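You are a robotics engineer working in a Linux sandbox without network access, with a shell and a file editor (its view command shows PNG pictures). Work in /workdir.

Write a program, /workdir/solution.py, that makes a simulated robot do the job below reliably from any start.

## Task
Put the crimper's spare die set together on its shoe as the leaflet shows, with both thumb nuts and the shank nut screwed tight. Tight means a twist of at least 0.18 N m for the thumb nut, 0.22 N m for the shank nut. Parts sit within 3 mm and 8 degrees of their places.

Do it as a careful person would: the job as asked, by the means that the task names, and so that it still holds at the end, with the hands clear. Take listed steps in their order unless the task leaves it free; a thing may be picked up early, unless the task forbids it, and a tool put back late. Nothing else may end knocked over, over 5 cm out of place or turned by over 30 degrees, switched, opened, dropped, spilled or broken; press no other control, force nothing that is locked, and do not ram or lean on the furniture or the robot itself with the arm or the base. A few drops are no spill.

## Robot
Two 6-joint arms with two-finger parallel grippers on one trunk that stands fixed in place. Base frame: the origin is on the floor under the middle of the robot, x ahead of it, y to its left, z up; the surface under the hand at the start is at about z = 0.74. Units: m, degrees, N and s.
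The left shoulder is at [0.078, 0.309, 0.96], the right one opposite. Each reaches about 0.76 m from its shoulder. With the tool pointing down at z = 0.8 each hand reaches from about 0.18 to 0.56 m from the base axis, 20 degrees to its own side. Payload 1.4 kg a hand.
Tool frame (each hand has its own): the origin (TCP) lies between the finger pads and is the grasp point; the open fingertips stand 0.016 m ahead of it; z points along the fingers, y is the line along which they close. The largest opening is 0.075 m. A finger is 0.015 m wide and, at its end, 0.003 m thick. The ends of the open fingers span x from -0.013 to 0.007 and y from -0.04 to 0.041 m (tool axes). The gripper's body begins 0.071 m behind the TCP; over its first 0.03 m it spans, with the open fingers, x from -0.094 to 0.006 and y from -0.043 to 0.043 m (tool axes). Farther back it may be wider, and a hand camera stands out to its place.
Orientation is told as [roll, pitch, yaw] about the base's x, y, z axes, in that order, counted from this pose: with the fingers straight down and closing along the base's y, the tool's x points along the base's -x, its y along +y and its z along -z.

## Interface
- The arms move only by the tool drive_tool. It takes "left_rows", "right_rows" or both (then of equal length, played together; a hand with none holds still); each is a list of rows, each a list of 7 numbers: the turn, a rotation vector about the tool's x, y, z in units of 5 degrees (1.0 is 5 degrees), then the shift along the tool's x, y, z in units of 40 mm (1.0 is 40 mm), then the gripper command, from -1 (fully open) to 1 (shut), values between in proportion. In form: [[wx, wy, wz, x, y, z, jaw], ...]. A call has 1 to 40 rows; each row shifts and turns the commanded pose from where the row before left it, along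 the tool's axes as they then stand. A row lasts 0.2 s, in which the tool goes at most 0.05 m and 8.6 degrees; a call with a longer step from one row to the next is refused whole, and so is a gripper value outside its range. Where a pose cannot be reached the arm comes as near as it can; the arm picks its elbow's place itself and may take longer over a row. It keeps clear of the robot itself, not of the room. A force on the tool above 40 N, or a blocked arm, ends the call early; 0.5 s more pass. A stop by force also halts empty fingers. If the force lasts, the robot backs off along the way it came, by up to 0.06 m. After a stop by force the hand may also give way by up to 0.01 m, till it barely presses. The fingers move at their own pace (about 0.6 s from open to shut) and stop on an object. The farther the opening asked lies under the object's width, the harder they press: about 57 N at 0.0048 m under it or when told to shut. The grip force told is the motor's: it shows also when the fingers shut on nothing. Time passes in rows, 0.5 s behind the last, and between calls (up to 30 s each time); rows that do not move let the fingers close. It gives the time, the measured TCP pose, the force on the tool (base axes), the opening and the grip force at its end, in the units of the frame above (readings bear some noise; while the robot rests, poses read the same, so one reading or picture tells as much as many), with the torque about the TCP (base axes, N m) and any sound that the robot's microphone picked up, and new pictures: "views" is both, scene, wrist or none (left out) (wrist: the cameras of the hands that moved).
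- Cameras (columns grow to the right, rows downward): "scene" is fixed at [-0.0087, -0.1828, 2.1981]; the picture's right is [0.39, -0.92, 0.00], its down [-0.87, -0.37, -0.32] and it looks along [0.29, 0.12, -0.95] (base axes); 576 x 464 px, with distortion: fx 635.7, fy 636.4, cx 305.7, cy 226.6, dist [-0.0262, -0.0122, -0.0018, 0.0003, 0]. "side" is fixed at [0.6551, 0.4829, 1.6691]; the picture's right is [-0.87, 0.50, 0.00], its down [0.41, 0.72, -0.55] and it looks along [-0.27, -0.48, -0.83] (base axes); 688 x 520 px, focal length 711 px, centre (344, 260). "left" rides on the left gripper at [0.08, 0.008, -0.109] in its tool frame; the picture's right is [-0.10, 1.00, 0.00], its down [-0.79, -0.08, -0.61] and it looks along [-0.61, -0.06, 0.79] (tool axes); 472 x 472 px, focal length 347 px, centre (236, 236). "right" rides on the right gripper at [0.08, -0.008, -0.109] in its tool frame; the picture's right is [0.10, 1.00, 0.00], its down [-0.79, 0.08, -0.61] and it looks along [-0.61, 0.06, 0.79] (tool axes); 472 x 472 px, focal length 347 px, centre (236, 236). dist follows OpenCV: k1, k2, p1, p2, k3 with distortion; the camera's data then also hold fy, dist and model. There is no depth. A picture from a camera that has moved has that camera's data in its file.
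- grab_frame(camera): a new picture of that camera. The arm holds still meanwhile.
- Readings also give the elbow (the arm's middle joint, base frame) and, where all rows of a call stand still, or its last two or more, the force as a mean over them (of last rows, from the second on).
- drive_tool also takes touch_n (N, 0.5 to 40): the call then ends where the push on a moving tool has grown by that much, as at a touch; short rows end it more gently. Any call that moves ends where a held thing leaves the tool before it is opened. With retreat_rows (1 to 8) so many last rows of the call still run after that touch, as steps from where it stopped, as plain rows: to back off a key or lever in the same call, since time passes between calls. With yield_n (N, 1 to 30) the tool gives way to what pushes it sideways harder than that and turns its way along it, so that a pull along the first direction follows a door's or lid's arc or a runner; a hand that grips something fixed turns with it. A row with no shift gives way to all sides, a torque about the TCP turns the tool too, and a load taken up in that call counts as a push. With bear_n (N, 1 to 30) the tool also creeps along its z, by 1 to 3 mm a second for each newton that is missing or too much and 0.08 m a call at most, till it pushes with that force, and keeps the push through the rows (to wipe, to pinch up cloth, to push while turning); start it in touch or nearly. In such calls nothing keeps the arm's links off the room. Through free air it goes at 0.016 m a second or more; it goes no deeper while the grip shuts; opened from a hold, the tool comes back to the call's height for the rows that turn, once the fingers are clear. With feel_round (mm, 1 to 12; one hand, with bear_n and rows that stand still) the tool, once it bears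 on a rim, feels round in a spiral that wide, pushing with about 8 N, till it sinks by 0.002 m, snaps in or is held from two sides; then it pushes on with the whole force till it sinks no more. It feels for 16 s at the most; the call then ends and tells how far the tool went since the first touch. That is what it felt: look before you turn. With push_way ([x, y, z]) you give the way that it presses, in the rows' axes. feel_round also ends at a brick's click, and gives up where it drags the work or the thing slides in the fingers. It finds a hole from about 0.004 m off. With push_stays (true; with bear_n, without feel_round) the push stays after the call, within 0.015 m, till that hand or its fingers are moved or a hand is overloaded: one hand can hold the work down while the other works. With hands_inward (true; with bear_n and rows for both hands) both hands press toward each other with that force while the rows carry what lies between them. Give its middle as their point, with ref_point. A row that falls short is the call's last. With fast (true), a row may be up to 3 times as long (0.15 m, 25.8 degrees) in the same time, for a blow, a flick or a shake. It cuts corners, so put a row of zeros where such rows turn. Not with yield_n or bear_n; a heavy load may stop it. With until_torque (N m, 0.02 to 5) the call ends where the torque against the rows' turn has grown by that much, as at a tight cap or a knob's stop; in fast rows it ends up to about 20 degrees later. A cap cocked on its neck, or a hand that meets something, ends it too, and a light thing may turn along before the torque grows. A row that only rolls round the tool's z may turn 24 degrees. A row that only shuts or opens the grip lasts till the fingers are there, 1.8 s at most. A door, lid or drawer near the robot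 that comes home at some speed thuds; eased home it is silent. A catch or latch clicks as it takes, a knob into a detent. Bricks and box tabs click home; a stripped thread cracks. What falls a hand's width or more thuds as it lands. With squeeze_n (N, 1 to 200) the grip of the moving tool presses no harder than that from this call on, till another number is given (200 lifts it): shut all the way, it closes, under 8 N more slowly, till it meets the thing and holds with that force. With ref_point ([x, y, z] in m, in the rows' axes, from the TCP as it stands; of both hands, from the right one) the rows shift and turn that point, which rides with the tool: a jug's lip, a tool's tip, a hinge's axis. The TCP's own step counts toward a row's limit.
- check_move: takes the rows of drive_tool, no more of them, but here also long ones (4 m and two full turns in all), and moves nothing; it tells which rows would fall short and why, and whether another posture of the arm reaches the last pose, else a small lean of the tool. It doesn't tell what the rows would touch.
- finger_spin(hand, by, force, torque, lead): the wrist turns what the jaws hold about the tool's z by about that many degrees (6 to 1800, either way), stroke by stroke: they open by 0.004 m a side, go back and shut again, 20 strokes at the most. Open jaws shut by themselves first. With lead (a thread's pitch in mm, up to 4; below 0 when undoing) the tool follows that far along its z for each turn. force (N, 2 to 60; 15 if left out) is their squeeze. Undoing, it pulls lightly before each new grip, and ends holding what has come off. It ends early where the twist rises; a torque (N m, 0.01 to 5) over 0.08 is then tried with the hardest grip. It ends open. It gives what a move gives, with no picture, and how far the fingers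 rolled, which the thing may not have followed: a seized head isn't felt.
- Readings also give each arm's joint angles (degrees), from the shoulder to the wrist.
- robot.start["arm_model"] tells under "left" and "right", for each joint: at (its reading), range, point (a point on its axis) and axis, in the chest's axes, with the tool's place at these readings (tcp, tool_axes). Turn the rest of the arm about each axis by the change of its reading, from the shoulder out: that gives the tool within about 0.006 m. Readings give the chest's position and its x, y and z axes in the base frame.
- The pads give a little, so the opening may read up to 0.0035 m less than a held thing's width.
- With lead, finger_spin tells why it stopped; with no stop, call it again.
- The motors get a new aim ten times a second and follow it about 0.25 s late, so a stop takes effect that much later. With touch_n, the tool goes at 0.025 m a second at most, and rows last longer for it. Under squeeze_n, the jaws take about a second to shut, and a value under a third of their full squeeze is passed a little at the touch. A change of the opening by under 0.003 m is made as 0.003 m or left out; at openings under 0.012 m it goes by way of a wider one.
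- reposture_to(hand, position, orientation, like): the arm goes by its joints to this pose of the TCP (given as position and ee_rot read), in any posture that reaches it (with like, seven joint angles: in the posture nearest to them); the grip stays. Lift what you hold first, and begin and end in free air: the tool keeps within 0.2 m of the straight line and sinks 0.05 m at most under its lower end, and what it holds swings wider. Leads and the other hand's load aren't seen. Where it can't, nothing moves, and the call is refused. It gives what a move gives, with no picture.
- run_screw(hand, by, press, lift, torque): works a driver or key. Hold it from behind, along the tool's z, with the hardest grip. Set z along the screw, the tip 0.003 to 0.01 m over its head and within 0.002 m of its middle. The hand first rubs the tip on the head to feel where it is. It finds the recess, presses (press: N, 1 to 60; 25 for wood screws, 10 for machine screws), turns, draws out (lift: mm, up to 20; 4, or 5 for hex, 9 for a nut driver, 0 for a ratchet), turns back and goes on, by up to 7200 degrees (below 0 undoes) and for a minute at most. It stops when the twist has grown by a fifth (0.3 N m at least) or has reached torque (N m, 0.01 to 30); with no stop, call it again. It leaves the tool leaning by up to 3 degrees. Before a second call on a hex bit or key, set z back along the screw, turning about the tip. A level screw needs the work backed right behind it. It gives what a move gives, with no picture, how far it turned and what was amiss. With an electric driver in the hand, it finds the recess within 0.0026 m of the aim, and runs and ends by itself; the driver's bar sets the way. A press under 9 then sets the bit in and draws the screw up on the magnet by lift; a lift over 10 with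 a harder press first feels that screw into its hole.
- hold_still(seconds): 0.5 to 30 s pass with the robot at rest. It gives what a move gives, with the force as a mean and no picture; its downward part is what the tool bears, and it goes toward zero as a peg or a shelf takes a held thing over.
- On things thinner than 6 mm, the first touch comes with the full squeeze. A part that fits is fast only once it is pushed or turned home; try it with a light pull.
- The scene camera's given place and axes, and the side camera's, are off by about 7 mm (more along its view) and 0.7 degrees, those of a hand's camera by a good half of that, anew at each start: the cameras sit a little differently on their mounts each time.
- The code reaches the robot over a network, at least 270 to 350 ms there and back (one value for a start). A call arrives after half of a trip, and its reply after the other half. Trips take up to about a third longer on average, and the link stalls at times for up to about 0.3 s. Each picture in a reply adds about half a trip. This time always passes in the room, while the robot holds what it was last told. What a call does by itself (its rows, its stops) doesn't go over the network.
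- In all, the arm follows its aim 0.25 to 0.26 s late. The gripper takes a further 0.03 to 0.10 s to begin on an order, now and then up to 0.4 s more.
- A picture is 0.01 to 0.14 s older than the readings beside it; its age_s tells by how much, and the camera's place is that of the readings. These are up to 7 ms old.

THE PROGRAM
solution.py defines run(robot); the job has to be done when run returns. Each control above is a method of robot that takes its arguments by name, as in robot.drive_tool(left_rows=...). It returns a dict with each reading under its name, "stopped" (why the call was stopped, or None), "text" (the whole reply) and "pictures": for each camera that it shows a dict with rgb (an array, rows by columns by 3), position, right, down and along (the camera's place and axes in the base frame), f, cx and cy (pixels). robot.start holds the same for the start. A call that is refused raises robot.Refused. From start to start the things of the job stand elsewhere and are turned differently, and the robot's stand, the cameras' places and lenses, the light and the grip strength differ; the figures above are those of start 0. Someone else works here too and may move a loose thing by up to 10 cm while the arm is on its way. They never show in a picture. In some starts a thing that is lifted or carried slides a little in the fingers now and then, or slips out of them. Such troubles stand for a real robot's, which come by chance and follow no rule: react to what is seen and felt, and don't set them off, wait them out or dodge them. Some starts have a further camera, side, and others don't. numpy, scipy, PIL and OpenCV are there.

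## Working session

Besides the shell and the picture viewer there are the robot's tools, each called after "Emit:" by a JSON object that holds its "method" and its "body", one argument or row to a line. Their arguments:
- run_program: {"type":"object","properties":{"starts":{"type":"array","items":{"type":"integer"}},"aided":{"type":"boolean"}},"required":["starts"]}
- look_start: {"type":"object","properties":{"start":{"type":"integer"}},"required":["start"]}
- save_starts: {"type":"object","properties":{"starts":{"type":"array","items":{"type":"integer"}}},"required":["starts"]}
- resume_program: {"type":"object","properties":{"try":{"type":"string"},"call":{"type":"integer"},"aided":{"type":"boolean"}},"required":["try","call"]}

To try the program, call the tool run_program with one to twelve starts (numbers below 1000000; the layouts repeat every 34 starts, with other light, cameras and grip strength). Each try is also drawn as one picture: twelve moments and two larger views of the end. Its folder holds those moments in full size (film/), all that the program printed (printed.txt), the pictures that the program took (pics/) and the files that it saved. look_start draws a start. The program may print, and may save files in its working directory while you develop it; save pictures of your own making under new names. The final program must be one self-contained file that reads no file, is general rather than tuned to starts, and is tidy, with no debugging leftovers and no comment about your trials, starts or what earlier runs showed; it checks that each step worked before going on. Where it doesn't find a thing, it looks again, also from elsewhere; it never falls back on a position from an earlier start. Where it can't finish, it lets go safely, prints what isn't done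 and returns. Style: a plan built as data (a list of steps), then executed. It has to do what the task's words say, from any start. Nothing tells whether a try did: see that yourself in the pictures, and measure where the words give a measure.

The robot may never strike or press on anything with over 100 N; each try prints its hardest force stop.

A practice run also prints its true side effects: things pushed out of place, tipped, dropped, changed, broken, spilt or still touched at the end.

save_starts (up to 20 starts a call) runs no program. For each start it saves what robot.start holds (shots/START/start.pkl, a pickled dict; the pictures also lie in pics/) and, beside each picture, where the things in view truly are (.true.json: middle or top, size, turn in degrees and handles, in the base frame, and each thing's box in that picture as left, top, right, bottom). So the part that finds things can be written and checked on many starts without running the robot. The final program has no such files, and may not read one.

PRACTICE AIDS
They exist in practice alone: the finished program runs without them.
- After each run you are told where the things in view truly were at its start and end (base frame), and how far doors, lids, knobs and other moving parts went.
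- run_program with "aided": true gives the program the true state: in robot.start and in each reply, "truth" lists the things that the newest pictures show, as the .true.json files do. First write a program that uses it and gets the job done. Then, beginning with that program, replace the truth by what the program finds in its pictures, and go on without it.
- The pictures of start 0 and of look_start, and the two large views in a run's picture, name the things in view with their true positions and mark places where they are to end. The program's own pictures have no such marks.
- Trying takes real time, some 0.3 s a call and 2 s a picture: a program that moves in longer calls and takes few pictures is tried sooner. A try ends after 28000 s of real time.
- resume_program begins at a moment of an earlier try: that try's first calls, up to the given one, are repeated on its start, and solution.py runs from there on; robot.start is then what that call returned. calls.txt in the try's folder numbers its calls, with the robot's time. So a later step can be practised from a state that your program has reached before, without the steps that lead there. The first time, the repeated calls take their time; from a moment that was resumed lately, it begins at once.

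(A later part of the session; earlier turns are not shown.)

```bash
cd /workdir && cat parts/50_arm.py parts/55_terrain.py parts/60_world.py
```

```text
# ------------------------------------------------------------------ arms

def axes_pose(shot):
    u, _, vt = np.linalg.svd(np.c_[shot["right"], shot["down"], shot["along"]])
    return pose(u @ vt, shot["position"])


def read_pose(reply, side):
    R = Rotation.from_euler("xyz", reply[side + "_ee_rot"], degrees=True).as_matrix() @ FINGERS_DOWN
    return pose(R, reply[side + "_position"])


class Arm:
    """Drives one arm along paths of true joint angles.

    Its joints are springs with friction, so the commanded pose leads the wanted one by what friction,
    the load and any push take up, and by a trim for what the arm was last found to be off.
    """

    OPEN = 0.075
    FRICTION = np.array([0.23, 0.7, 0.42, 0.35, 0.36, 0.36]) * DEG
    STIFFNESS = np.array([80, 80, 80, 10, 10, 10.0])
    NIMBLE = np.array([0, 0, 0, 1, 1, 0])

    def __init__(self, robot, side, filter, pair):
        self.robot, self.side, self.filter, self.pair = robot, side, filter, pair
        self.reply, self.held, self.pinch, self.calibrated = robot.start, None, None, False
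        self.opening, self.width = self.OPEN, robot.start[side + "_width"]
        self.joints = filter.add(Joints(side, inverse(side, read_pose(self.reply, side))), Joints.PRIOR)
        self.camera = filter.add(Frame())
        mount = invert(read_pose(self.reply, side)) @ axes_pose(robot.start["pictures"][side])
        filter.attach(self.camera, self.joints, mount, recast(spread((3, 3, 7), 0.3), mount[:3, :3]))
        self._start_afresh()

    def _start_afresh(self):
        self.command, self.sure = read_pose(self.reply, self.side), False
        self.goal, self.lead, self.trim = self.joints.reading, np.zeros(6), np.zeros(6)

    def make_sure(self):
        """Set the commanded pose outright, so that it is known again."""
        if not self.sure:
            angles = Rotation.from_matrix(self.command[:3, :3] @ FINGERS_DOWN).as_euler("xyz", degrees=True)
            self.note(self.robot.reposture_to(hand=self.side, position=self.command[:3, 3].tolist(),
                                              orientation=angles.tolist()))
            self.sure = True

    @property
    def pose(self):
        return self.joints.pose

    @property
    def wanted(self):
        return self.joints.true(self.goal, self.joints.heading)

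    @property
    def gripping(self):
        return self.width / MM > self.pinch.width - 4.5

    def solve(self, T, margin=1.0):
        """True joint angles for the tool at T, or None if that is not within reach by margin degrees."""
        q = inverse(self.side, T)
        if q is not None:
            reading = self.joints.reading_for(q)
            if (np.minimum(reading - JOINT_LOW, JOINT_HIGH - reading) > margin * DEG).all():
                return q
        return None

    def reach(self, T):
        q = self.solve(T)
        if q is None:
            raise Trouble(f"the {self.side} arm does not reach")
        return q

    def _rows_to(self, reading, push, twist):
        """Rows that hold the arm at reading, pressing down by push (N) and turning left by twist (N m)."""
        T, points, axes = chain(self.side, reading)
        weight = self.held.kind.weight if self.held else 0.0
        torques = np.cross(axes, T[:3, 3] - points)[:, 2] * (weight - push) + axes[:, 2] * twist
        q = reading + self.FRICTION * self.lead + self.trim + torques / self.STIFFNESS
        step = gap(forward(self.side, np.clip(q, JOINT_LOW, JOINT_HIGH)), self.command)
        count = int(max(length(step[:3]) / 0.048, length(step[3:]) / (8.3 * DEG))) + 1
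        self.goal = reading
        return [self._row(step / count) for _ in range(count)]

    def _row(self, step):
        """The row for a step of the commanded pose, rounded as the robot rounds it."""
        back = self.command[:3, :3].T
        turn, shift = np.round(back @ step[3:] / DEG, 2), np.round(back @ step[:3] / MM, 1)
        self.command = self.command @ pose(rotation(turn * DEG), shift * MM)
        return [*(turn / 5).tolist(), *(shift / 40).tolist(), float(1 - 2 * self.opening / self.OPEN)]

    def rows(self, path, pace=1.0, push=0.0, twist=0.0):
        """Rows through the joint angles of path; at pace 1 the tool goes about 0.2 m a second."""
        rows = []
        for end in path:
            start = self.wanted
            step = gap(forward(self.side, end), forward(self.side, start))
            size = max(length(step[:3]) / 0.04, length(step[3:]) / (7 * DEG), max(abs(end - start)) / (8 * DEG))
            moving = abs(end - start) > 0.06 * DEG
            self.lead[moving] = self.joints.heading[moving] = np.sign(end - start)[moving]
            for q in np.linspace(start, end, int(size / pace) + 2)[1:]:
                rows += self._rows_to(self.joints.reading_for(q, self.joints.heading), push, twist)
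        return rows

    def pause(self, count=1):
        return [self._row(np.zeros(6))] * count

    def fingers(self, opening):
        self.opening = min(opening, self.OPEN)
        return self.pause()

    def relax(self):
        """Rows that stop any push and leave the arm where it is."""
        self.lead, self.trim = np.zeros(6), np.zeros(6)
        return self._rows_to(self.joints.reading, self.held.kind.weight if self.held else 0.0, 0.0)

    def attempt(self, rows, **options):
        """Play rows; gives the reason if they were cut short, which resets the commanded poses of both arms."""
        for first in range(0, len(rows), 40):
            self.note(self.robot.drive_tool(**{self.side + "_rows": rows[first:first + 40]}, views="none", **options))
            if self.reply["stopped"] or any("out of reach" in key for key in self.reply):
                for arm in self.pair:
                    arm.note(self.reply)
                    arm._start_afresh()
                return self.reply["stopped"] or "out of reach"
        return None

    def drive(self, rows, **options):
        reason = self.attempt(rows, **options)
        if reason:
            raise Trouble(f"the {self.side} arm stopped: {reason}")

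    def note(self, reply):
        self.reply, self.width = reply, reply[self.side + "_width"]
        reading = inverse(self.side, read_pose(reply, self.side))
        self.filter.moved(self.joints, self.joints.reading if reading is None else reading)

    def move(self, path, pace=1.0, learn=0.0):
        """Go through free air, and add the share learn of what the arm is then off to the trim."""
        self.drive(self.rows(path, pace) + self.pause())
        self.trim = np.clip(self.trim + learn * (self.goal - self.joints.reading), -2.5 * DEG, 2.5 * DEG)

    @property
    def tip(self):
        """The point that is steered, in the tool's frame: the foot of what is held, or else the TCP."""
        return self.held.T[:3, 3] if self.held else np.zeros(3)

    def inch(self, shift):
        """Shift the tip a little on the level, by the joints that stick least."""
        T, points, axes = chain(self.side, self.joints.q)
        levers = np.cross(axes, apply(T, self.tip) - points)[:, :2].T
        step = self.NIMBLE * (np.linalg.pinv(levers * self.NIMBLE) @ shift)
        turning = (step * self.lead <= 0) & (abs(step) > 0.05 * DEG)
        self.trim = np.where(turning, self.joints.reading + step - self.goal, self.trim + 0.8 * step)
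        self.lead[turning] = self.joints.heading[turning] = np.sign(step)[turning]
        self.drive(self._rows_to(self.goal, 0.0, 0.0) + self.pause())

    def picture(self):
        """A picture with the fingers masked; the first ones tell how the camera sits on the hand."""
        picture = Picture(self.robot.grab_frame(camera=self.side)["pictures"][self.side])
        if not self.calibrated:
            match = picture.locate(fingers_shape(self.width), *self.filter.expect(self.joints, self.camera))
            self.calibrated = match.support > 0.68
            if self.calibrated:
                self.filter.update(self.joints, self.camera, match)
        picture.free = ~picture.silhouette(fingers_shape(self.width), invert(self.camera.T), 2)
        return picture


# ------------------------------------------------------------------ obstacles

def hand_points():
    """Points on the hand, as three sets: one finger at no opening, the rest of the hand, and a unit ball."""
    tip = [(x, y, z) for xs, ys, z in (((-7, 7), (0, 3), 16), ((-14, 7), (0, 4), 8), ((-29, 7), (0, 7), -10))
           for x in xs for y in ys]
    root = [(x, y, z) for xs, ys, z in (((-29, 7), (0, 7), -10), ((-50, 8), (0, 16), -32), ((-94, 9), (0, 42), -55))
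            for x in xs for y in ys]
    body = (Shape(1).block((-98, 12), (-62, 62), (-100, -55)).round_solid(((36, -200), (36, -100)), -44)
            .block((62, 99), (-26, 26), (-132, -92)).block((-20, 70), (-12, 12), (-135, -113)))
    ball = np.array([p for p in itertools.product((-1, 0, 1), repeat=3) if any(p)], float)
    return (np.vstack([Solid(tip).skin(4), Solid(root).skin(9)]), body.skin(16),
            ball / np.linalg.norm(ball, axis=1, keepdims=True))


FINGERTIP = 16
FINGER, HAND_BODY, BALL = hand_points()


def hand_at(opening):
    finger = FINGER + Y * opening / 2
    return np.vstack([finger, finger * (1, -1, 1), HAND_BODY])


class Terrain:
    """The height of everything on the table, mapped again with each of several margins around it."""

    CORNER, CELLS = np.array([0.0, -0.85]), (1050, 1700)
    MARGINS = (2, 3, 5, 8, 12, 20, 32)
    DECK_EDGE, DECK_TOP = 0.15, 0.9

    def __init__(self, things):
        heights = np.full(self.CELLS, TABLE, np.float32)
        heights[:int(self.DECK_EDGE / MM)] = self.DECK_TOP
        for thing in things:
            for solid in thing.shape.solids:
                self._draw(heights, solid, thing.pose)
        self.maps = []
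        for grown in range(1, self.MARGINS[-1] + 1):
            brush = cv2.getStructuringElement(cv2.MORPH_CROSS if grown % 2 else cv2.MORPH_RECT, (3, 3))
            heights = cv2.dilate(heights, brush)
            if grown in self.MARGINS:
                self.maps.append(heights)

    def _draw(self, heights, solid, T):
        cells = np.round((apply(T, solid.corners)[:, :2] - self.CORNER) / MM).astype(np.int32)
        low, high = np.maximum(cells.min(axis=0), 0), np.minimum(cells.max(axis=0) + 1, self.CELLS)
        if (high <= low).any():
            return
        mask = np.zeros(high - low, np.uint8)
        cv2.fillConvexPoly(mask, cv2.convexHull(np.ascontiguousarray((cells - low)[:, ::-1], np.int32)), 1)
        x, y = (np.mgrid[low[0]:high[0], low[1]:high[1]].T * MM + self.CORNER).T
        top = np.full(x.shape, apply(T, solid.corners)[:, 2].max())
        for a, b, c, d in solid.planes @ invert(T):
            if c > 0.3:
                top = np.minimum(top, -(a * x + b * y + d) / c)
        window = heights[low[0]:high[0], low[1]:high[1]]
        window[:] = np.maximum(window, top * mask)

    def _cells(self, points):
        return tuple(np.clip(np.round((points[:, :2] - self.CORNER) / MM), 0, np.array(self.CELLS) - 1).astype(int).T)

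    def height(self, points, margin):
        """The highest ground within margin mm of each point."""
        return self.maps[self.MARGINS.index(margin)][self._cells(points)]

    def clearance(self, points):
        """The widest margin (mm) that all these points keep."""
        rows, columns = self._cells(points)
        z = points[:, 2]
        for margin, heights in zip(self.MARGINS[::-1], self.maps[::-1]):
            near = z < heights[rows, columns] + margin * MM
            if not near.any():
                return margin
            rows, columns, z = rows[near], columns[near], z[near]
        return 0

    def room(self, side, q, points, floor=0.0):
        """The clearance of an arm at q whose hand, with its load, is made of points and is to stay above floor."""
        T, joints, _ = chain(side, q)
        if (points @ T[2, :3]).min() + T[2, 3] < floor:
            return 0
        centres = [joints[4], joints[3], 0.7 * joints[3] + 0.3 * joints[2], 0.4 * joints[3] + 0.6 * joints[2]]
        return self.clearance(np.vstack([apply(T, points)] + [centre + 0.045 * BALL for centre in centres]))


# ------------------------------------------------------------------ the world

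class Thing(Frame):
    """A thing that was seen keeps its last pose when it is no longer known to be there."""

    def __init__(self, kind):
        super().__init__()
        self.kind, self.shape, self.match = kind, kind.shape, None
        self.seen = self.known = self.seated = self.given_up = False

    @property
    def middle(self):
        return apply(self.pose, self.kind.middle)


class World:
    """The things on the table, all placed in the shoe's frame, and the cameras that look at them."""

    SHIFTS = (spread((0.08, 0.08, 0.05), 0.08), spread((3, 3, 1.5), (3, 3, 8)))
    SLIDES = (spread((0.3, 0.05, 0.3), (0.2, 0.7, 0.2)), spread((3, 0.1, 3), (1.5, 6, 1.5)), spread((7, 0.5, 7), (5, 20, 5)))

    def __init__(self, robot):
        self.robot, self.filter, self.arms = robot, Filter(), []
        self.arms.extend(Arm(robot, side, self.filter, self.arms) for side in ARM_BASE)
        self.things = [self.filter.add(Thing(kind)) for kind in FIXTURES + PARTS]
        self.shoe = self.things[0]
        self.scene = self.filter.add(Frame())
        self.filter.attach(self.scene, None, axes_pose(robot.start["pictures"]["scene"]), spread(9, 0.7))

    def all(self, kind):
        return [thing for thing in self.things if thing.kind is kind]

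    def missing(self, kinds):
        return [thing for thing in self.things if thing.kind in kinds and not thing.known]

    def terrain(self, without=None, known_only=False):
        left_out = [without] + [arm.held for arm in self.arms]
        return Terrain([thing for thing in self.things
                        if (thing.known if known_only else thing.seen) and thing not in left_out])

    def put(self, thing, T, covariance):
        """Note that thing lies at T in the base frame."""
        parent = None if thing is self.shoe else self.shoe
        back = invert(parent.pose) if parent else np.eye(4)
        if thing.kind.round:
            spinless = np.eye(6) - np.outer(np.r_[0, 0, 0, T[:3, 2]], np.r_[0, 0, 0, T[:3, 2]])
            covariance = spinless @ covariance @ spinless
        self.filter.attach(thing, parent, back @ T, recast(covariance, back[:3, :3]))
        thing.seen, thing.known, thing.given_up = True, True, False

    def in_front_of(self, shape, T, camera, besides=None):
        """The known things that may hide a shape at T from the camera, with their poses before it."""
        def cone(shape, T):
            corners = apply(T, shape.corners)
            middle = corners.mean(axis=0)
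            radius = np.linalg.norm(corners - middle, axis=1).max()
            return middle / length(middle), np.arcsin(min(1.0, radius / length(middle)))

        back, (way, angle), others = invert(camera.pose), cone(shape, T), []
        for thing in self.things:
            if thing.known and thing is not besides:
                other_way, other_angle = cone(thing.shape, back @ thing.pose)
                if np.arccos(np.clip(way @ other_way, -1, 1)) < angle + other_angle:
                    others.append((thing.shape, back @ thing.pose))
        return others

    def _slacks(self, thing):
        """How far a thing may have moved in its parent's frame since it was last seen, the likeliest first."""
        if thing is self.shoe:
            return [np.zeros((6, 6))]
        if thing.parent is self.shoe:
            shifts = self.SHIFTS[:1] if thing.seated else self.SHIFTS
            return [recast(shift, lever=-thing.T[:3, :3] @ thing.kind.middle) for shift in shifts]
        return [recast(slide, lever=thing.T[:3, 3] - Z * 0.01) for slide in self.SLIDES]

    def measure(self, thing, picture, camera):
        """Fit a known thing in a picture and learn from that; one that plainly is not there is no longer known."""
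        T, covariance = self.filter.expect(thing, camera)
        while thing.shape.roughness * MM * picture.focal[0] > 1.4 * max(length(apply(T, thing.kind.middle)), 0.1):
            picture = picture.halved
        others = self.in_front_of(thing.shape, T, camera, thing)
        shown, best = len(picture.visible(thing.shape, T, others)), None
        if shown < 20:
            return
        for slack in self._slacks(thing):
            doubt = covariance + recast(slack, T[:3, :3] @ thing.T[:3, :3].T)
            match = picture.locate(thing.shape, T, doubt, others)
            miss = gap(match.T, T)
            if (match.count >= 15 and match.support > (thing.match.support + 0.1 if thing.match else 0.5)
                    and miss @ np.linalg.solve(doubt + spread(0.3, 0.3), miss) < 30):
                thing.match, best = match, slack
                if match.support > 0.72:
                    break
        if thing.match:
            self.filter.loosen(thing, best)
            self.filter.update(thing, camera, thing.match)
        elif thing.parent is self.shoe and not thing.seated and T[2, 3] < 0.35:
            thing.known = shown < 0.6 * len(thing.shape.outline(invert(T)[:3, 3]))

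    def look(self, arm):
        """Take a picture and measure everything known that it shows, the largest things first."""
        picture, back = arm.picture(), invert(arm.camera.pose)
        shown = {}
        for thing in self.things:
            thing.match = None
            if thing.known and thing.kind is not LEAFLET and length(apply(back, thing.middle)) < 0.5:
                shown[thing] = len(picture.visible(thing.shape, back @ thing.pose)) * thing.shape.spacing
        for thing in sorted(shown, key=lambda thing: -shown[thing] * (3 if thing is self.shoe else 1)):
            if shown[thing]:
                self.measure(thing, picture, arm.camera)
        return picture

    def overview(self):
        return Picture(self.robot.grab_frame(camera="scene")["pictures"]["scene"])
```

```bash
cd /workdir && cat parts/70_planner.py parts/75_routes.py parts/78_scout.py
```

```text
# ------------------------------------------------------------------ planning

@dataclass(eq=False)
class Seat:
    """A place for a part: at T in the frame of a thing.

    The part is clear of everything entry mm above it and counts as in below sunk mm.  It may be let go
    at the heights in drops, and has to be centred to within play mm.
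    """
    on: Thing
    T: np.ndarray
    entry: float = 0.0
    sunk: float = np.inf
    drops: tuple = (0,)
    play: float = 2.0

    @property
    def pose(self):
        return self.on.pose @ self.T


@dataclass
class Hold:
    """One way for an arm to have a part in its fingers at one place; turn is one of the part's symmetries."""
    cost: float
    arm: Arm
    grip: Grip
    turn: np.ndarray
    opening: float
    drop: float


class Planner:
    """Finds the cheapest series of picks and placings that takes a part to its seat.

    After failed tries the costs are blurred, so that other ways get their turn.
    """

    CRAMPED = {2: 2.5, 3: 1.2, 5: 0.4, 8: 0.1}
    REGRIP = 3.0
    SPOTS = ((0.34, 0.0), (0.36, -0.22), (0.36, 0.22))

    def __init__(self, world, part, failures=0):
        self.world, self.part, self.kind = world, part, part.kind
        self.terrain = world.terrain(without=part)
        self.blur, self.random = min(failures, 3), np.random.default_rng(failures)

    @staticmethod
    def strain(arm, q):
        """What it costs to work near the end of a joint's range or with a straight elbow."""
        reading = arm.joints.reading_for(q)
        slack = np.minimum(reading - JOINT_LOW, JOINT_HIGH - reading) / DEG
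        return (np.maximum(0, 1 - slack / (12, 12, 45, 10, 12, 15)) ** 2).sum() * 8

    def holds(self, T, terrain, gaps, rise, drops=(0,), care=1.0, grips=None, arms=None):
        """For each arm and grip, the best way to hold the part at T and to rise from there."""
        tries = {}
        for part, grip in itertools.product(self.kind.equivalents(T), grips or self.kind.grips):
            tool = part @ grip.T
            tilt = np.arctan2(-tool[2, 0], -tool[2, 2]) / DEG
            if -45 < tilt < 72 and abs(tool[2, 1]) < 0.6:
                for arm in arms or self.world.arms:
                    q = arm.solve(tool, 3)
                    if q is not None:
                        cost = care * ((tilt - 5) / 40) ** 2 + self.strain(arm, q) + 0.1 * q[5] ** 2 + grip.cost / 2
                        tries.setdefault((arm, grip), []).append((cost + self.blur * self.random.random(), part))
        holds = {}
        for (arm, grip), entries in tries.items():
            best = None
            for (cost, part), drop in itertools.product(sorted(entries, key=lambda entry: entry[0]), drops):
                cost += 0.1 * drop
                risen = None if best and cost >= best.cost else arm.solve(raised(part @ grip.T, rise), 3)
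                if risen is None:
                    continue
                cost += 0.25 * self.strain(arm, risen)
                q = arm.solve(raised(part @ grip.T, drop))
                for spare in gaps if q is not None else ():
                    opening = (grip.pinch.width + 2 * spare) * MM
                    room = terrain.room(arm.side, q, hand_at(opening))
                    total = cost + self.CRAMPED.get(room, 0) + 0.1 * (gaps[0] - spare)
                    if room and (not best or total < best.cost):
                        best = Hold(total, arm, grip, invert(T) @ part, opening, drop)
            if best:
                holds[arm, grip] = best
        return holds

    def free_seats(self):
        """Poses in which the part could be laid down on free table."""
        shoe = self.world.shoe.pose
        x, y = np.mgrid[-0.4:0.4:0.01, -0.17:0.05:0.01]
        points = apply(shoe, np.c_[x.ravel(), y.ravel(), np.zeros(x.size)])
        crowding = sum(self.terrain.height(points + offset * reach, 32) > TABLE + MM
                       for offset in BALL[BALL[:, 2] == 0] for reach in (0.005, 0.04, 0.07))
        skin = self.kind.shape.points
        for spot in self.SPOTS:
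            place = points[np.argmin(np.linalg.norm(points[:, :2] - spot, axis=1) + 0.02 * crowding)]
            for rest in self.kind.rests[:2 if self.kind.round else 1]:
                alike = self.kind.round and abs(rest[2, 2]) > 0.95
                for yaw in range(0, 1 if alike else 360 if self.kind.round else 180, 30):
                    T = shifted(*place) @ turned(Z, yaw) @ rest
                    if self.terrain.height(apply(T, skin), 12).max() < TABLE + MM:
                        yield Seat(self.world.shoe, invert(shoe) @ T)

    def placings(self, seat, **choice):
        return self.holds(seat.pose, self.terrain, (8, 5, 3), seat.entry + 30, seat.drops, 2 if seat.entry else 1, **choice)

    def placing(self, arm, seat):
        """The seat and the hold for the part as it now sits in the fingers; free table if seat cannot be reached."""
        grips = [Grip(invert(self.part.T), arm.pinch, 0.0)]
        for seats in ([seat] if seat else [], self.free_seats()):
            options = [(each, hold) for each in seats for hold in self.placings(each, grips=grips, arms=[arm]).values()]
            if options:
                return min(options, key=lambda option: option[1].cost)
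        raise Trouble(f"no place to put the {self.kind.name} down")

    def first_transfer(self, goal):
        """The first pick of the best series to goal (to any free place without one), and where it leads."""
        picks = self.holds(self.part.pose, self.world.terrain(), (9, 5.5, 3.5), 45)
        last = self.placings(goal) if goal else {}
        queue, order = [], itertools.count()

        def extend(cost, picks, seat, places, first):
            keys = [key for key in picks if key in places]
            if keys:
                key = min(keys, key=lambda key: picks[key].cost + places[key].cost)
                heapq.heappush(queue, (cost + picks[key].cost + places[key].cost, next(order), seat,
                                       first or (picks[key], seat)))

        extend(0.0, picks, goal, last, None)
        if queue and queue[0][0] < min(hold.cost for hold in picks.values()) + self.REGRIP + 1:
            return queue[0][3]
        stops = {seat: self.placings(seat) for seat in self.free_seats()} if picks else {}
        for seat, places in stops.items():
            extend(self.REGRIP, picks, seat, places, None)
        while queue:
            cost, _, seat, first = heapq.heappop(queue)
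            if seat is goal or not goal:
                return first
            if seat in stops:
                picks = stops.pop(seat)
                extend(cost, picks, goal, last, first)
                for other, places in stops.items():
                    extend(cost + self.REGRIP, picks, other, places, first)
        raise Blocked(f"no way to take the {self.kind.name} to its place")


# ------------------------------------------------------------------ getting about

def load_points(arm):
    """The hand as it is now, with what it holds."""
    points = hand_at(max(arm.opening, arm.width))
    return np.vstack([points, apply(arm.held.T, arm.held.shape.points)]) if arm.held else points


def route(arm, terrain, goal, margin, floor):
    """Joint angles that lead the arm to goal: straight up out of the things, across, and straight down."""
    points = load_points(arm)

    def room(q):
        return terrain.room(arm.side, q, points, floor)

    def climb(q):
        steps, start = [q], forward(arm.side, q)
        while room(steps[-1]) < margin and len(steps) < 10:
            higher = arm.solve(raised(start, 15 * len(steps)))
            if higher is None:
                break
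            steps.append(higher)
        return steps

    def least_room(a, b):
        return min(room(q) for q in np.linspace(a, b, int(max(abs(b - a)) / (2 * DEG)) + 2))

    up, down = climb(arm.wanted), climb(goal)[::-1]
    a, b = up[-1], down[0]
    needed = min(margin * 0.6, room(a), room(b))
    detours = np.random.default_rng(0).normal(size=(150, 6)) * (12, 15, 15, 15, 0, 0) * DEG
    vias = [a + share * (b - a) + detour - np.array([0, 8, 0, 0, 0, 0]) * DEG
            for share, detour in zip(itertools.cycle((0.2, 0.5, 0.8)), detours)]
    vias = [via for via in vias if arm.solve(forward(arm.side, via)) is not None]
    if least_room(a, b) >= needed:
        return up[1:] + down
    for via in sorted(vias, key=lambda via: length((via - a)[:4]) + length((via - b)[:4])):
        if room(via) >= needed and least_room(a, via) >= needed and least_room(via, b) >= needed:
            return up[1:] + [via] + down
    raise Trouble(f"no free way for the {arm.side} arm")


def viewpoint(terrain, target, arms, distances, margin, floor, avoid):
    """An arm and its joint angles from which its camera sees target well, unlike from the poses in avoid."""
    sight = np.array([-np.sin(19 * DEG), 0, np.cos(19 * DEG)])
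    options = []
    for arm in arms:
        outward = np.arctan2(*(target - ARM_BASE[arm.side])[1::-1]) / DEG
        for turn, tilt, distance in itertools.product(range(-90, 91, 30), range(-15, 46, 10), distances):
            R = tool_axes(outward + turn, tilt)
            T = pose(R, target - R @ (arm.camera.T[:3, 3] + distance * sight))
            q = arm.solve(T, 3)
            if q is not None:
                alike = sum(max(0.0, 1 - length(gap(T, U)[3:]) / (50 * DEG)) for U in avoid)
                cost = (tilt / 35) ** 2 + (turn / 90) ** 2 + 12 * distance + 0.3 * length(q - arm.wanted) + 4 * alike
                options.append((cost, arm, q, apply(T, arm.camera.T[:3, 3])))
    points = hand_at(Arm.OPEN)
    for _, arm, q, eye in sorted(options, key=lambda option: option[0]):
        line = np.linspace(target, eye, 60)
        line = line[np.linalg.norm(line - target, axis=1) > 0.035]
        if terrain.room(arm.side, q, points, floor) >= margin and terrain.clearance(line) >= 3:
            return arm, q
    raise Trouble("no place to look from")


class Scout:
    """Moves the arms about and looks for things."""

    NEAR = (0.2, 0.25, 0.31, 0.38, 0.45)

    def __init__(self, robot):
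        self.world = World(robot)
        self.busy, self.margin = list(self.world.arms), 32

    @property
    def floor(self):
        """An empty hand travels above the parts, in case one of them is not where it was."""
        return TABLE + (0.12 if self.world.missing(PARTS) else 0.055)

    def follow(self, arm, q):
        if not arm.held:
            arm.make_sure()
        arm.trim = np.zeros(6)
        arm.move(route(arm, self.world.terrain(), q, self.margin, 0.0 if arm.held else self.floor))

    def park(self, besides=None):
        for arm in [arm for arm in self.busy if arm is not besides]:
            self.follow(arm, np.array([80 if arm.side == "left" else -80, 0, 100, 76, 0, 0]) * DEG)
            self.busy.remove(arm)

    def travel(self, arm, q):
        """Go to q through free air, with the other arm out of the way."""
        self.park(besides=arm)
        self.busy = [arm]
        self.follow(arm, q)

    def view(self, target, arms=None, distances=NEAR, avoid=()):
        """Look at a point from close by; gives the finder for that picture and the tool's pose."""
        arm, q = viewpoint(self.world.terrain(), target, arms or self.world.arms, distances, self.margin, self.floor, avoid)
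        self.travel(arm, q)
        if arm.opening < Arm.OPEN:
            arm.drive(arm.fingers(Arm.OPEN) + arm.pause(3))
        return Finder(self.world, self.world.look(arm), arm.camera), arm.pose

    def lookouts(self):
        """Finders for pictures of the whole bench: from the scene camera, then from each raised hand."""
        self.park()
        yield Finder(self.world, self.world.overview(), self.world.scene)
        for arm, tilt in itertools.product(self.world.arms, (35, 55)):
            inward = -1 if arm.side == "left" else 1
            self.travel(arm, arm.reach(pose(tool_axes(20 * inward, tilt), (0.36, -0.15 * inward, 1.08))))
            yield Finder(self.world, arm.picture(), arm.camera)

    def survey(self):
        """Find the shoe and what else is fixed, and let each arm learn its errors on the shoe."""
        world = self.world
        for finder in self.lookouts():
            finder.discover([SHOE], 0.6)
            if world.shoe.known:
                finder.discover([LEAFLET], 0.45)
                finder.discover_large()
            if not world.missing([SHOE, LEAFLET]):
                break
        if not world.shoe.known:
            raise Trouble("the shoe is not to be seen")
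        for arm in world.arms:
            earlier = []
            while len(earlier) < 2 or len(earlier) < 5 and not (arm.calibrated and world.shoe.match):
                earlier.append(self.view(world.shoe.middle, [arm], self.NEAR[1 if earlier else 2:], earlier)[1])
            if not (arm.calibrated and world.shoe.match):
                raise Trouble(f"the {arm.side} hand's camera does not make out the shoe")
        self.margin = 20

    def places_to_search(self, effort):
        """Where the missing parts were, what the scene camera cannot explain, and at last the whole bench."""
        world = self.world
        yield from [thing.middle for thing in world.missing(PARTS) if thing.seen]
        self.park()
        leads = Finder(world, world.overview(), world.scene, effort > 0).leads()
        yield from sorted(leads, key=lambda place: place[1])
        if effort > 1:
            for x, y in itertools.product(np.arange(-0.6, 0.61, 0.12), np.arange(-0.15, 0.3, 0.1)):
                yield apply(world.shoe.pose, np.array([x, y, 0.015]))

    def explained(self, place):
        return any(np.linalg.norm((apply(thing.pose, thing.shape.points) - place)[:, :2], axis=1).min() < 5 * MM
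                   for thing in self.world.things if thing.known and thing.kind in (REST, *PARTS))

    def search(self, needed):
        """Look about until every part is known, from new sides and less strictly in each round.

        A part that cannot be found is not looked for again until its kind is needed.
        """
        world, earlier = self.world, []

        def sought():
            return [part for part in world.missing(PARTS) if part.kind is needed or not part.given_up]

        for effort, trust in enumerate((0.6, 0.55, 0.51)):
            looked, places = [], self.places_to_search(effort)
            while sought() and (place := next(places, None)) is not None:
                if effort == 0 and self.explained(place) or any(length(place - other) < 0.03 for other in looked):
                    continue
                looked.append(place)
                try:
                    finder, tool = self.view(place, avoid=[T for where, T in earlier if length(where - place) < 0.05])
                except Trouble:
                    continue
                earlier.append((place, tool))
                finder.thorough = effort > 0 or any(part.seen for part in sought())
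                finder.discover_large()
                finder.discover(PARTS, trust)
        for part in sought():
            part.given_up = True

    def inspect(self, part):
        """Make sure of a part from close by; one that fits poorly is forgotten, to be found afresh."""
        earlier = []
        while part.known and len(earlier) < 3:
            earlier.append(self.view(part.middle, avoid=earlier)[1])
            if part.match and part.match.support > 0.62 - 0.04 * len(earlier):
                return
        part.known = False
        raise Trouble(f"the {part.kind.name} is not where it was")
```

```bash
cd /workdir && cat parts/25_kinds.py dev/hooks.py dev/undo.py src/harness.py tmp/lg.py; python tmp/lg.py 024_5 0 400 220 'z ' | cut -c1-220 | head -120
```

```text
# ------------------------------------------------------------------ kinds of things

@dataclass
class Pinch:
    """A place to take a part, in its frame (mm): the fingers meet at centre, along axis."""
    centre: tuple
    axis: np.ndarray
    width: float
    depths: tuple = (8, 4)
    cost: float = 0.0
    round: bool = True


@dataclass(eq=False)
class Grip:
    """The tool's pose in a part's frame."""
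    T: np.ndarray
    pinch: Pinch
    cost: float


@dataclass(eq=False)
class Kind:
    """A kind of thing.  It may rest upright or turned by one of topples; the first usual of these are common."""
    name: str
    shape: Shape
    colours: tuple
    pinches: tuple = ()
    round: bool = False
    reversible: bool = False
    shiny: bool = False
    weight: float = 0.0
    topples: tuple = ()
    usual: int = 1

    @cached_property
    def middle(self):
        return (self.shape.corners.min(axis=0) + self.shape.corners.max(axis=0)) / 2

    @cached_property
    def radius(self):
        return np.linalg.norm(self.shape.corners - self.middle, axis=1).max()

    @property
    def large(self):
        return self.radius > 0.06

    @cached_property
    def rests(self):
        """The poses in which the part lies on a level surface, its middle over the origin; upright first."""
        poses = []
        for axis, angle in ((Y, 0), *self.topples):
            T = turned(axis, angle) @ shifted(*-self.middle)
            poses.append(shifted(z=-apply(T, self.shape.corners)[:, 2].min()) @ T)
        return poses

    @cached_property
    def grips(self):
        grips = []
        for pinch, angle, aside in itertools.product(self.pinches, range(0, 360, 10), (0, 4)):
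            along = rotation(pinch.axis * angle * DEG) @ -Z
            R = np.c_[np.cross(pinch.axis, along), pinch.axis, along]
            for rank, depth in enumerate(pinch.depths):
                T = pose(R, (pinch.centre - R @ (aside, 0, FINGERTIP - depth)) * MM)
                hand = apply(T, hand_at((pinch.width + 1.5) * MM))
                if not self.shape.contains(hand).any():
                    grips.append(Grip(T, pinch, pinch.cost + 0.5 * rank + 0.08 * aside))
        return grips

    def equivalents(self, T):
        """The poses in which the part looks just as it does at T."""
        if not self.round:
            poses = [T, T @ turned(Z, 180)]
        elif abs(T[2, 2]) > 0.95:
            poses = [T @ turned(Z, angle) for angle in range(0, 360, 15)]
        else:
            level = np.arctan2(T[2, 1], T[2, 0]) / DEG
            poses = [T @ turned(Z, level), T @ turned(Z, level + 180)]
        over = shifted(*2 * self.middle) @ turned(Y, 180)
        return poses + [U @ over for U in poses if self.reversible]

    def miss(self, T, upright):
        """How far the part at T is from an upright pose: aside and above in mm, and turned in degrees."""
        step = min((gap(U, upright) for U in self.equivalents(T)), key=lambda step: length(step[3:]))
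        return length(step[:2]) / MM, step[2] / MM, length(step[3:5] if self.round else step[3:]) / DEG


SHOE = Kind("shoe", SHAPES["shoe"], ("grey",))
LEAFLET = Kind("leaflet", SHAPES["leaflet"], ("grey", "wood"))
HOLDER = Kind("holder", SHAPES["holder"], ("wood",))
BOARD = Kind("board", SHAPES["board"], ("wood",))
REST = Kind("rest", SHAPES["rest"], ("wood",))
CARTON = Kind("carton", SHAPES["carton"], ("wood", "yellow", "grey"))
BLOCK = Kind("die block", SHAPES["die block"], ("grey",),
             (Pinch((0, 0, 16), X, 24, (6, 3), 0, False), Pinch((0, 0, 12), Y, 36, (6, 3), 0.3, False)),
             shiny=True, weight=1.8, topples=((X, 90), (Y, 180), (Y, 114)))
CLAMP = Kind("clamp", SHAPES["clamp"], ("grey",),
             (Pinch((0, 0, 7), Y, 28, (3.5, 2), 0, False), Pinch((0, 0, 7), X, 36, (3.5, 2), 0, False)),
             reversible=True, weight=0.75, topples=((X, 90), (Y, 90)))
THUMB_NUT = Kind("thumb nut", SHAPES["thumb nut"], ("yellow", "wood", "grey"), (Pinch((0, 0, 10), Y, 24.6, (4, 2)),),
                 round=True, weight=0.4, topples=((Y, 180), (Y, 90)))
PIN = Kind("stop pin", SHAPES["stop pin"], ("red",), (Pinch((0, 0, 21), Y, 14, (5, 3)),),
           round=True, weight=0.1, topples=((Y, 90), (Y, 77), (Y, 180)), usual=3)
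PILLAR = Kind("pillar", SHAPES["pillar"], ("grey", "wood"), (Pinch((0, 0, 78), Y, 16, (10, 4)),),
              round=True, reversible=True, shiny=True, weight=1.4, topples=((Y, 90),))
SPRING = Kind("spring", SHAPES["spring"], ("yellow",), (Pinch((0, 0, 33), Y, 26, (10, 6)),),
              round=True, reversible=True, weight=0.4, topples=((Y, 90),))
PLATE = Kind("punch plate", SHAPES["punch plate"], ("blue",),
             (Pinch((0, 0, 8), Y, 40, (4.5, 3), 0, False),
              *(Pinch((0, 0, 17), rotation(Z * angle * DEG) @ X, 20.4, (3,), 1.0) for angle in (-60, -30, 0, 30, 60))),
             weight=3.0, topples=((X, 20), (X, -20)), usual=3)
PUNCH = Kind("punch", SHAPES["punch"], ("grey",), (Pinch((0, 0, 42), Y, 16, (4, 2)),),
             round=True, shiny=True, weight=0.3, topples=((Y, 82), (Y, 180)))
SHANK_NUT = Kind("shank nut", SHAPES["shank nut"], ("grey",),
                 (Pinch((0, 0, 14), Y, 34, (8, 4)), Pinch((0, 0, 36), Y, 15.8, (7, 4), 0.3)),
                 round=True, weight=0.9, topples=((Y, 91), (Y, 114), (Y, 180)), usual=3)
FIXTURES = (SHOE, LEAFLET, HOLDER, BOARD, REST, CARTON)
PARTS = (PLATE, SPRING, SPRING, PILLAR, PILLAR, SHANK_NUT, BLOCK, CLAMP, CLAMP, THUMB_NUT, THUMB_NUT, PIN, PUNCH)
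# ---- development hooks (never part of the final program)
import sys, pickle, time, traceback
sys.path.insert(0, '/workdir/src')
import show
np.set_printoptions(linewidth=220, suppress=True, precision=2)
LOG = open('dev.txt', 'w', buffering=1)
_print = print
def print(*a, **k):
    _print('\n[%d]' % Spy.me.n, *a, file=LOG)
    if not str(a[0]).startswith('done'): _print('[%d]' % Spy.me.n, *a, **k)
class Spy:
    def __init__(s, robot):
        Spy.me = s; s._r = robot; s.start = robot.start; s.Refused = robot.Refused; s.n = 0; s.t = 0; s.log = open('log.pkl', 'wb'); pickle.dump(('start', {}, {k: v for k, v in robot.start.items() if k != 'pictures'}), s.log)
    def __getattr__(s, name):
        f = getattr(s._r, name)
        def call(**kw):
            r = f(**kw); s.n += 1; s.t = r.get('t', s.t)
            pickle.dump((name, kw, {k: v for k, v in r.items() if k != 'pictures'}), s.log); s.log.flush()
            odd = {k: v for k, v in r.items() if k not in ('t', 'text', 'pictures', 'truth', 'taken', 'stopped') and not k.endswith(('_position', '_ee_rot', '_contact_force', '_wrist_torque', '_width', '_grip_force', 'joint angles', '_elbow', 'mean force', 'z of')) and not k.startswith(('chest', 'stop'))}
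            if r.get('stopped') or odd: _print('\n   !! call', s.n, name, (r.get('stopped') or '')[:90], odd, file=LOG)
            return r
        return call
SNAPS = []
def snapshot(world, picture, camera, side):
    back = invert(camera.pose); n = world.robot.n
    items = [(t.shape, back @ t.pose, (0, 255, 0) if t.match else (255, 0, 255) if t.known else (255, 0, 0), world.in_front_of(t.shape, back @ t.pose, camera, t)) for t in world.things if t.seen]
    im = show.draw(picture, items, 2, flip=side != 'scene', text='%d %s' % (n, side))
    cv2.imwrite('ov_%04d.jpg' % n, im[..., ::-1], [1, 80])
    snap = dict(n=n, side=side, camera=camera.pose, mount=camera.T, width=next((a.width for a in world.arms if a.side == side), 0), things=[(t.kind.name, t.known, t.pose, t.match.support if t.match else None) for t in world.things], seated=[t.seated for t in world.things], held=[t.parent not in (None, world.shoe) for t in world.things])
    with open('snaps.pkl', 'ab') as f: pickle.dump(snap, f)
_look = World.look
def look_and_draw(self, arm):
    before = [t.known for t in self.things]
    picture = _look(self, arm); snapshot(self, picture, arm.camera, arm.side)
    for t, k in zip(self.things, before):
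        if k and not t.known: dev('\n[%d] FORGOT' % self.robot.n, t.kind.name)
    return picture
World.look = look_and_draw
_discover = Finder.discover
def discover_and_draw(self, kinds, support):
    before = [t.known for t in self.world.things]; _discover(self, kinds, support)
    if before != [t.known for t in self.world.things]:
        snapshot(self.world, self.picture, self.camera, next((a.side for a in self.world.arms if a.camera is self.camera), 'scene'))
Finder.discover = discover_and_draw
U6 = np.repeat([MM, DEG], 3)
def dev(tag, *a):
    _print(tag, *[('%.1f' % x if isinstance(x, float) else np.round(x, 1) if isinstance(x, np.ndarray) else x) for x in a], end='; ', file=LOG)
def dev_find(finder, find, thing, trust):
    T = finder.camera.pose @ find.match.T
    if find.trust > trust - 0.07: _print('\n[%d] %s %s %.2f/%.2f at %s tilt %.0f' % (Spy.me.n, 'FOUND' if thing and find.trust > trust else 'weak ' if thing else 'extra', find.kind.name, find.trust, find.match.support, np.round(apply(T, find.kind.middle), 3).tolist(), np.degrees(np.arccos(np.clip(T[2, 2], -1, 1)))), end=' ', file=LOG)
def dev_plan(w, part, hold, direct):
    arm = hold.arm
    if arm.held: dev('\n[%d] place' % Spy.me.n, 'direct' if direct else 'via', 'cost', float(hold.cost), 'drop', hold.drop, 'width', arm.width / MM, 'slid', gap(part.T, w.nominal) / U6)
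    else:
        tool = part.pose @ hold.turn @ hold.grip.T; w.nominal = invert(hold.grip.T)
        dev('\n[%d] t=%d PICK' % (Spy.me.n, Spy.me.t), part.kind.name, arm.side, 'direct' if direct else 'via', 'tilt %.0f' % (np.arctan2(-tool[2, 0], -tool[2, 2]) / DEG), 'cost', float(hold.cost), 'opening', hold.opening / MM)
_run = run
PROFILE = False
cv2.setNumThreads(1)
def run(robot):
    import cProfile; t = time.process_time(); pr = cProfile.Profile() if PROFILE else None
    if pr: pr.enable()
    _run(Spy(robot)); _print('cpu %.0f' % (time.process_time() - t))
    if pr: pr.dump_stats('prof')

_tighten = Screwer.tighten
def tighten_and_probe(self, torque):
    _tighten(self, torque)
    arm = self.arm; first = self.first; self.first = (self.first + self.last) / 2
    arm.move(self.path(self.heading, self.first, 25)); self.come_down(True)
    arm.drive(self.grip()); start = forward(arm.side, arm.wanted); about = shifted(*self.nut.pose[:3, 3]); dev('\nUNDO', self.twist * 100)
    for angle in np.arange(1.5, 45, 1.5):
        arm.drive(arm.rows([arm.reach(about @ turned(Z, angle) @ invert(about) @ start)], 1.0, 1.0) + arm.pause(2)); dev('u', self.heading, self.twist * 100)
    arm.drive(self.let_go()); self.worker.rise(arm, 15); self.first = first
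    _tighten(self, torque)
Screwer.tighten = tighten_and_probe
import sys, pickle, json, glob, time
sys.path.insert(0,'/workdir/src')
import core, runs, show
from core import *
core.dev=core.dev_find=lambda *a,**k:None
NAMES={'die block':'die block','die clamp':'clamp','guide pillar':'pillar','die spring':'spring','strip stop pin':'stop pin','punch plate':'punch plate','curling punch':'punch','thumb nut':'thumb nut','shank nut':'shank nut','pin holder':'holder','die parts board':'board','plate rest':'rest','box of die springs':'carton','leaflet':'leaflet'}
class R: pass
_starts={}
def start(i):
    i%=34
    if i not in _starts: _starts[i]=pickle.load(open(f'/workdir/shots/{i}/start.pkl','rb'))
    return _starts[i]
def truth(i):
    out=[]
    for f in sorted(glob.glob(f'/workdir/shots/{i%34}/pics/*.true.json')):
        for t in json.load(open(f))['things']:
            if t['name'] in NAMES and not any(o['name']==NAMES[t['name']] and length(np.subtract(o['centre'],t['centre']))<0.003 for o in out):
                out.append(dict(t,name=NAMES[t['name']]))
    return out
def world(i,s=None,keep=lambda name:True):
    r=R(); r.start=start(i); w=World(r)
    if s is None: return w
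    for t,(name,known,T,sup) in zip(w.things,s['things']):
        if known and keep(name): w.put(t,T,spread(.3,.1))
    w.filter.attach(w.scene,None,s['camera'],spread(.3,.05))
    return w
RUNS19=[1,4,5,6,8,13,21,22,27,29,31,33]
KINDS={k.name:k for k in FIXTURES+PARTS}
_al={}
def aligned(i,run='019'):
    """truth moved into the run's own frame (rigid fit on board, holder)"""
    if (i,run) not in _al:
        S=runs.load('%s_%d'%(run,i)); s=S[max(S)]; tr=truth(i); A=[];B=[]
        for name,known,T,sup in s['things']:
            ts=[t for t in tr if t['name']==name]
            if known and ts and name in('board','holder','rest'): A.append(ts[0]['centre'][:2]); B.append(T[:2,3])
        A,B=np.array(A),np.array(B); a,b=A-A.mean(0),B-B.mean(0)
        th=np.arctan2((a[:,0]*b[:,1]-a[:,1]*b[:,0]).sum(),(a*b).sum()+1e-9); Rm=rotation(Z*th)[:2,:2]
        _al[i,run]=[dict(t,centre=[*(Rm@(t['centre'][:2]-A.mean(0))+B.mean(0)),t['centre'][2]]) for t in tr]
    return _al[i,run]
import sys,re,glob
d=glob.glob('/workdir/runs/%s_start%s'%tuple(sys.argv[1].split('_')))[0]
t=open(d+'/dev.txt').read(); t=re.sub(r"\n   !! call \d+ \w+  \{'stops so far[^}]*\}\n",'',t); t=re.sub(r'\n+','\n',t); t=re.sub(r'\[ +','[',t); t=re.sub(r' +',' ',t)
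t=re.sub(r'; the commanded pose[ a-z]*','',t).replace('(the readings are from after the stop)','')
t=re.sub(r"\n !! call (\d+) drive_tool stopped in row (\d+) \(\w+ hand\): the torque grew[^\n]*\n",r' T\2 ',t)
t=re.sub(r'; ([wu]) -?[\d.]+ (-?\d+)\.\d',r' \1\2',t)
a,b=(int(sys.argv[2]),int(sys.argv[3])) if len(sys.argv)>3 else (0,10**9); w=int(sys.argv[4]) if len(sys.argv)>4 else 400; n=0
skip=sys.argv[5] if len(sys.argv)>5 else None
for l in t.split('\n'):
    m=re.match(r'\[(\d+)\]| !! call (\d+)',l)
    if m: n=int(m.group(1) or m.group(2))
    if a<=n<=b and not (skip and re.match(skip,l)): print(l[:w])

[5] FOUND shoe 0.84/0.84 at [0.575, 0.07, 0.761] tilt 0 
[5] FOUND leaflet 0.73/0.75 at [0.773, 0.167, 0.873] tilt 0 
[5] FOUND board 0.90/0.91 at [0.473, -0.175, 0.744] tilt 0 
[5] FOUND holder 0.83/0.83 at [0.551, 0.34, 0.754] tilt 0 
[5] FOUND carton 0.74/0.74 at [0.829, -0.45, 0.77] tilt 0 
[5] FOUND punch plate 0.81/0.83 at [0.684, -0.334, 0.756] tilt 5 
[5] FOUND rest 0.78/0.78 at [0.674, -0.235, 0.747] tilt 0 
[18] FOUND shank nut 0.68/0.68 at [0.497, -0.331, 0.757] tilt 92 
[18] FOUND die block 0.81/0.81 at [0.516, -0.208, 0.757] tilt 0 
[20] FOUND thumb nut 0.66/0.66 at [0.419, -0.312, 0.747] tilt 0 
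[22] FOUND clamp 0.85/0.86 at [0.399, -0.127, 0.747] tilt 25 
[24] FOUND thumb nut 0.80/0.80 at [0.72, -0.072, 0.747] tilt 0 
[26] FOUND clamp 0.79/0.79 at [0.44, 0.055, 0.745] tilt 0 
[29] FOUND spring 0.71/0.71 at [0.5, 0.15, 0.762] tilt 0 
[31] FOUND punch 0.70/0.70 at [0.424, 0.188, 0.764] tilt 0 
[33] FOUND pillar 0.69/0.73 at [0.581, 0.406, 0.794] tilt 0 
[33] FOUND stop pin 0.65/0.65 at [0.674, 0.437, 0.753] tilt 0 
[37] FOUND spring 0.77/0.77 at [0.437, 0.426, 0.761] tilt 0 
[52] FOUND pillar 0.71/0.72 at [0.6, 0.318, 0.794] tilt 0 sits 301.4 -10.3 68.8; 
[55] t=261 PICK die block right via tilt 8 cost 0.8 opening 42.0; 
[67] place via cost 0.1 drop 0 width 23.6 slid [-0.2 -0.1 1. 0.3 -0.4 0. ]; over [-0.3 -0.1 0.4 -0.1 -0.2 0.2]; sits 202.8 -18.5 1.5; 
[82] t=305 PICK die block left direct tilt 30 cost 1.3 opening 42.0; 
[95] place direct cost 1.7 drop 0 width 23.6 slid [-0.5 0.2 0.6 0.1 0.8 0.4]; over [-0.1 -0.2 8.6 0.3 -0.3 -0.1]; in 0 2.5; in 0 -1.9; sits 0.3 -0.4 0.7; 
[108] done: die block in its pocket
sits 158.6 -24.0 6.0; 
[111] t=358 PICK clamp left via tilt -0 cost 1.5 opening 54.0; 
[123] place via cost 2.5 drop 0 width 35.5 slid [-3.8 0.1 -2.2 0.1 1.7 0.3]; over [1.2 0.7 3.9 -0.1 -0.3 0.1]; in 0 0.0; sits 187.9 -24.0 61.6; 
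[137] t=404 PICK clamp left direct tilt 39 cost 2.5 opening 46.0; 
[151] place direct cost 4.5 drop 8 width 27.2 slid [-0.6 0.2 0.8 -0.2 -0. 0.3]; over [-0.7 -0. 27.5 -0.2 -0. -0.2]; in 0 18.4; in 0 17.8; in 2 18.1; in 3.5 18.4; over [0.2 0.3 23.1 0.3 -0.1 -0.1]; in 0 10.8; in 0 4.7; 
[174] FORGOT clamp; 
[174] FORGOT thumb nut; 
[177] FOUND clamp 0.65/0.74 at [0.585, 0.113, 0.769] tilt 1 
[180] FOUND thumb nut 0.81/0.81 at [0.719, -0.073, 0.747] tilt 0 sits 0.1 -0.3 0.5; 
[183] done: clamp on the left stud
sits 265.6 -17.0 22.7; 
[186] t=555 PICK clamp right via tilt 22 cost 2.3 opening 54.0; 
[199] place via cost 0.7 drop 0 width 35.5 slid [-0.3 -0.1 0.3 0. 0.4 0.1]; over [0.6 -1.1 3.8 -0.2 -0.3 0.1]; in 0 1.4; in 0 1.5; in 0 1.5; sits 176.2 -22.4 61.3; 
[215] t=605 PICK clamp left direct tilt 50 cost 3.1 opening 46.0; 
[228] place direct cost 5.0 drop 0 width 27.2 slid [1.1 -0. 1. 0.3 -0.3 -0.2]; over [-0.9 -0.2 20.6 0.1 0.2 0.1]; in 0 11.0; in 0 6.4; in 0 1.9; in 0 -1.4; sits 0.1 -0.2 0.7; 
[243] done: clamp on the right stud
sits 229.4 -34.2 0.1; 
[248] thumb nut tight on the left stud: no way to take the punch plate to its place
sits 229.5 -34.3 0.1; 
[252] t=693 PICK thumb nut right direct tilt 50 cost 11.3 opening 42.6; 
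[254] FORGOT thumb nut; 
[254] thumb nut tight on the left stud: the thumb nut is not where it was
[259] FOUND thumb nut 0.80/0.80 at [0.722, -0.072, 0.747] tilt 0 sits 229.9 -34.0 0.1; 
[261] t=715 PICK thumb nut right direct tilt 50 cost 13.6 opening 42.6; 
[263] FORGOT thumb nut; 
[263] thumb nut tight on the left stud: the thumb nut is not where it was
[268] FOUND thumb nut 0.81/0.81 at [0.722, -0.072, 0.747] tilt 0 sits 229.8 -33.9 0.1; 
[270] t=736 PICK thumb nut right direct tilt 50 cost 12.1 opening 42.6; 
[272] thumb nut tight on the left stud: the right arm does not reach
sits 229.9 -34.2 0.3; 
[279] thumb nut tight on the left stud: no way to take the punch plate to its place
sits 229.9 -34.4 0.3; 
[287] t=780 PICK spring left via tilt 0 cost 0.5 opening 44.0; 
[300] place via cost 0.2 drop 0 width 25.6 slid [0.9 0. 1.4 0.2 -0.3 0. ]; 
 !! call 301 drive_tool stopped in row 5 (left hand): the held thing left the tool{}
[301] thumb nut tight on the left stud: the left arm stopped: stopped in row 5 (left hand): the held thing left the tool
[312] FOUND spring 0.63/0.67 at [0.448, 0.078, 0.753] tilt 91 sits 229.8 -34.5 0.3; 
[316] thumb nut tight on the left stud: no way to take the punch plate to its place
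sits 229.9 -34.5 0.2; 
[322] t=874 PICK spring left via tilt 9 cost 1.1 opening 44.0; 
[336] place via cost 4.2 drop 0 width 25.4 slid [0.5 0. 1.7 -0.3 3.7 -0. ]; over [0. -0.5 3.6 0.2 0.5 0.2]; in 0 0.6; sits 229.7 -34.4 0.2; 
[354] t=953 PICK spring left via tilt 10 cost 0.9 opening 44.0; 
[368] place via cost 2.0 drop 0 width 25.6 slid [3.5 0. 1.4 0.2 5.3 -0.1]; over [-0. 0.7 3.6 0.7 0.2 -0.1]; in 0 2.6; in 0 2.6; sits 229.7 -34.4 0.2; 
[387] t=1034 PICK spring left via tilt -11 cost 1.1 opening 44.0; 
[400] place via cost 4.3 drop 0 width 25.7 slid [-1.7 0.4 -1.4 -0.1 -0.9 0.5]; over [-1.2 0.4 2.5 0.1 0.1 -0.2]; in 0 -0.9; sits 229.6 -34.3 0.2; 
```

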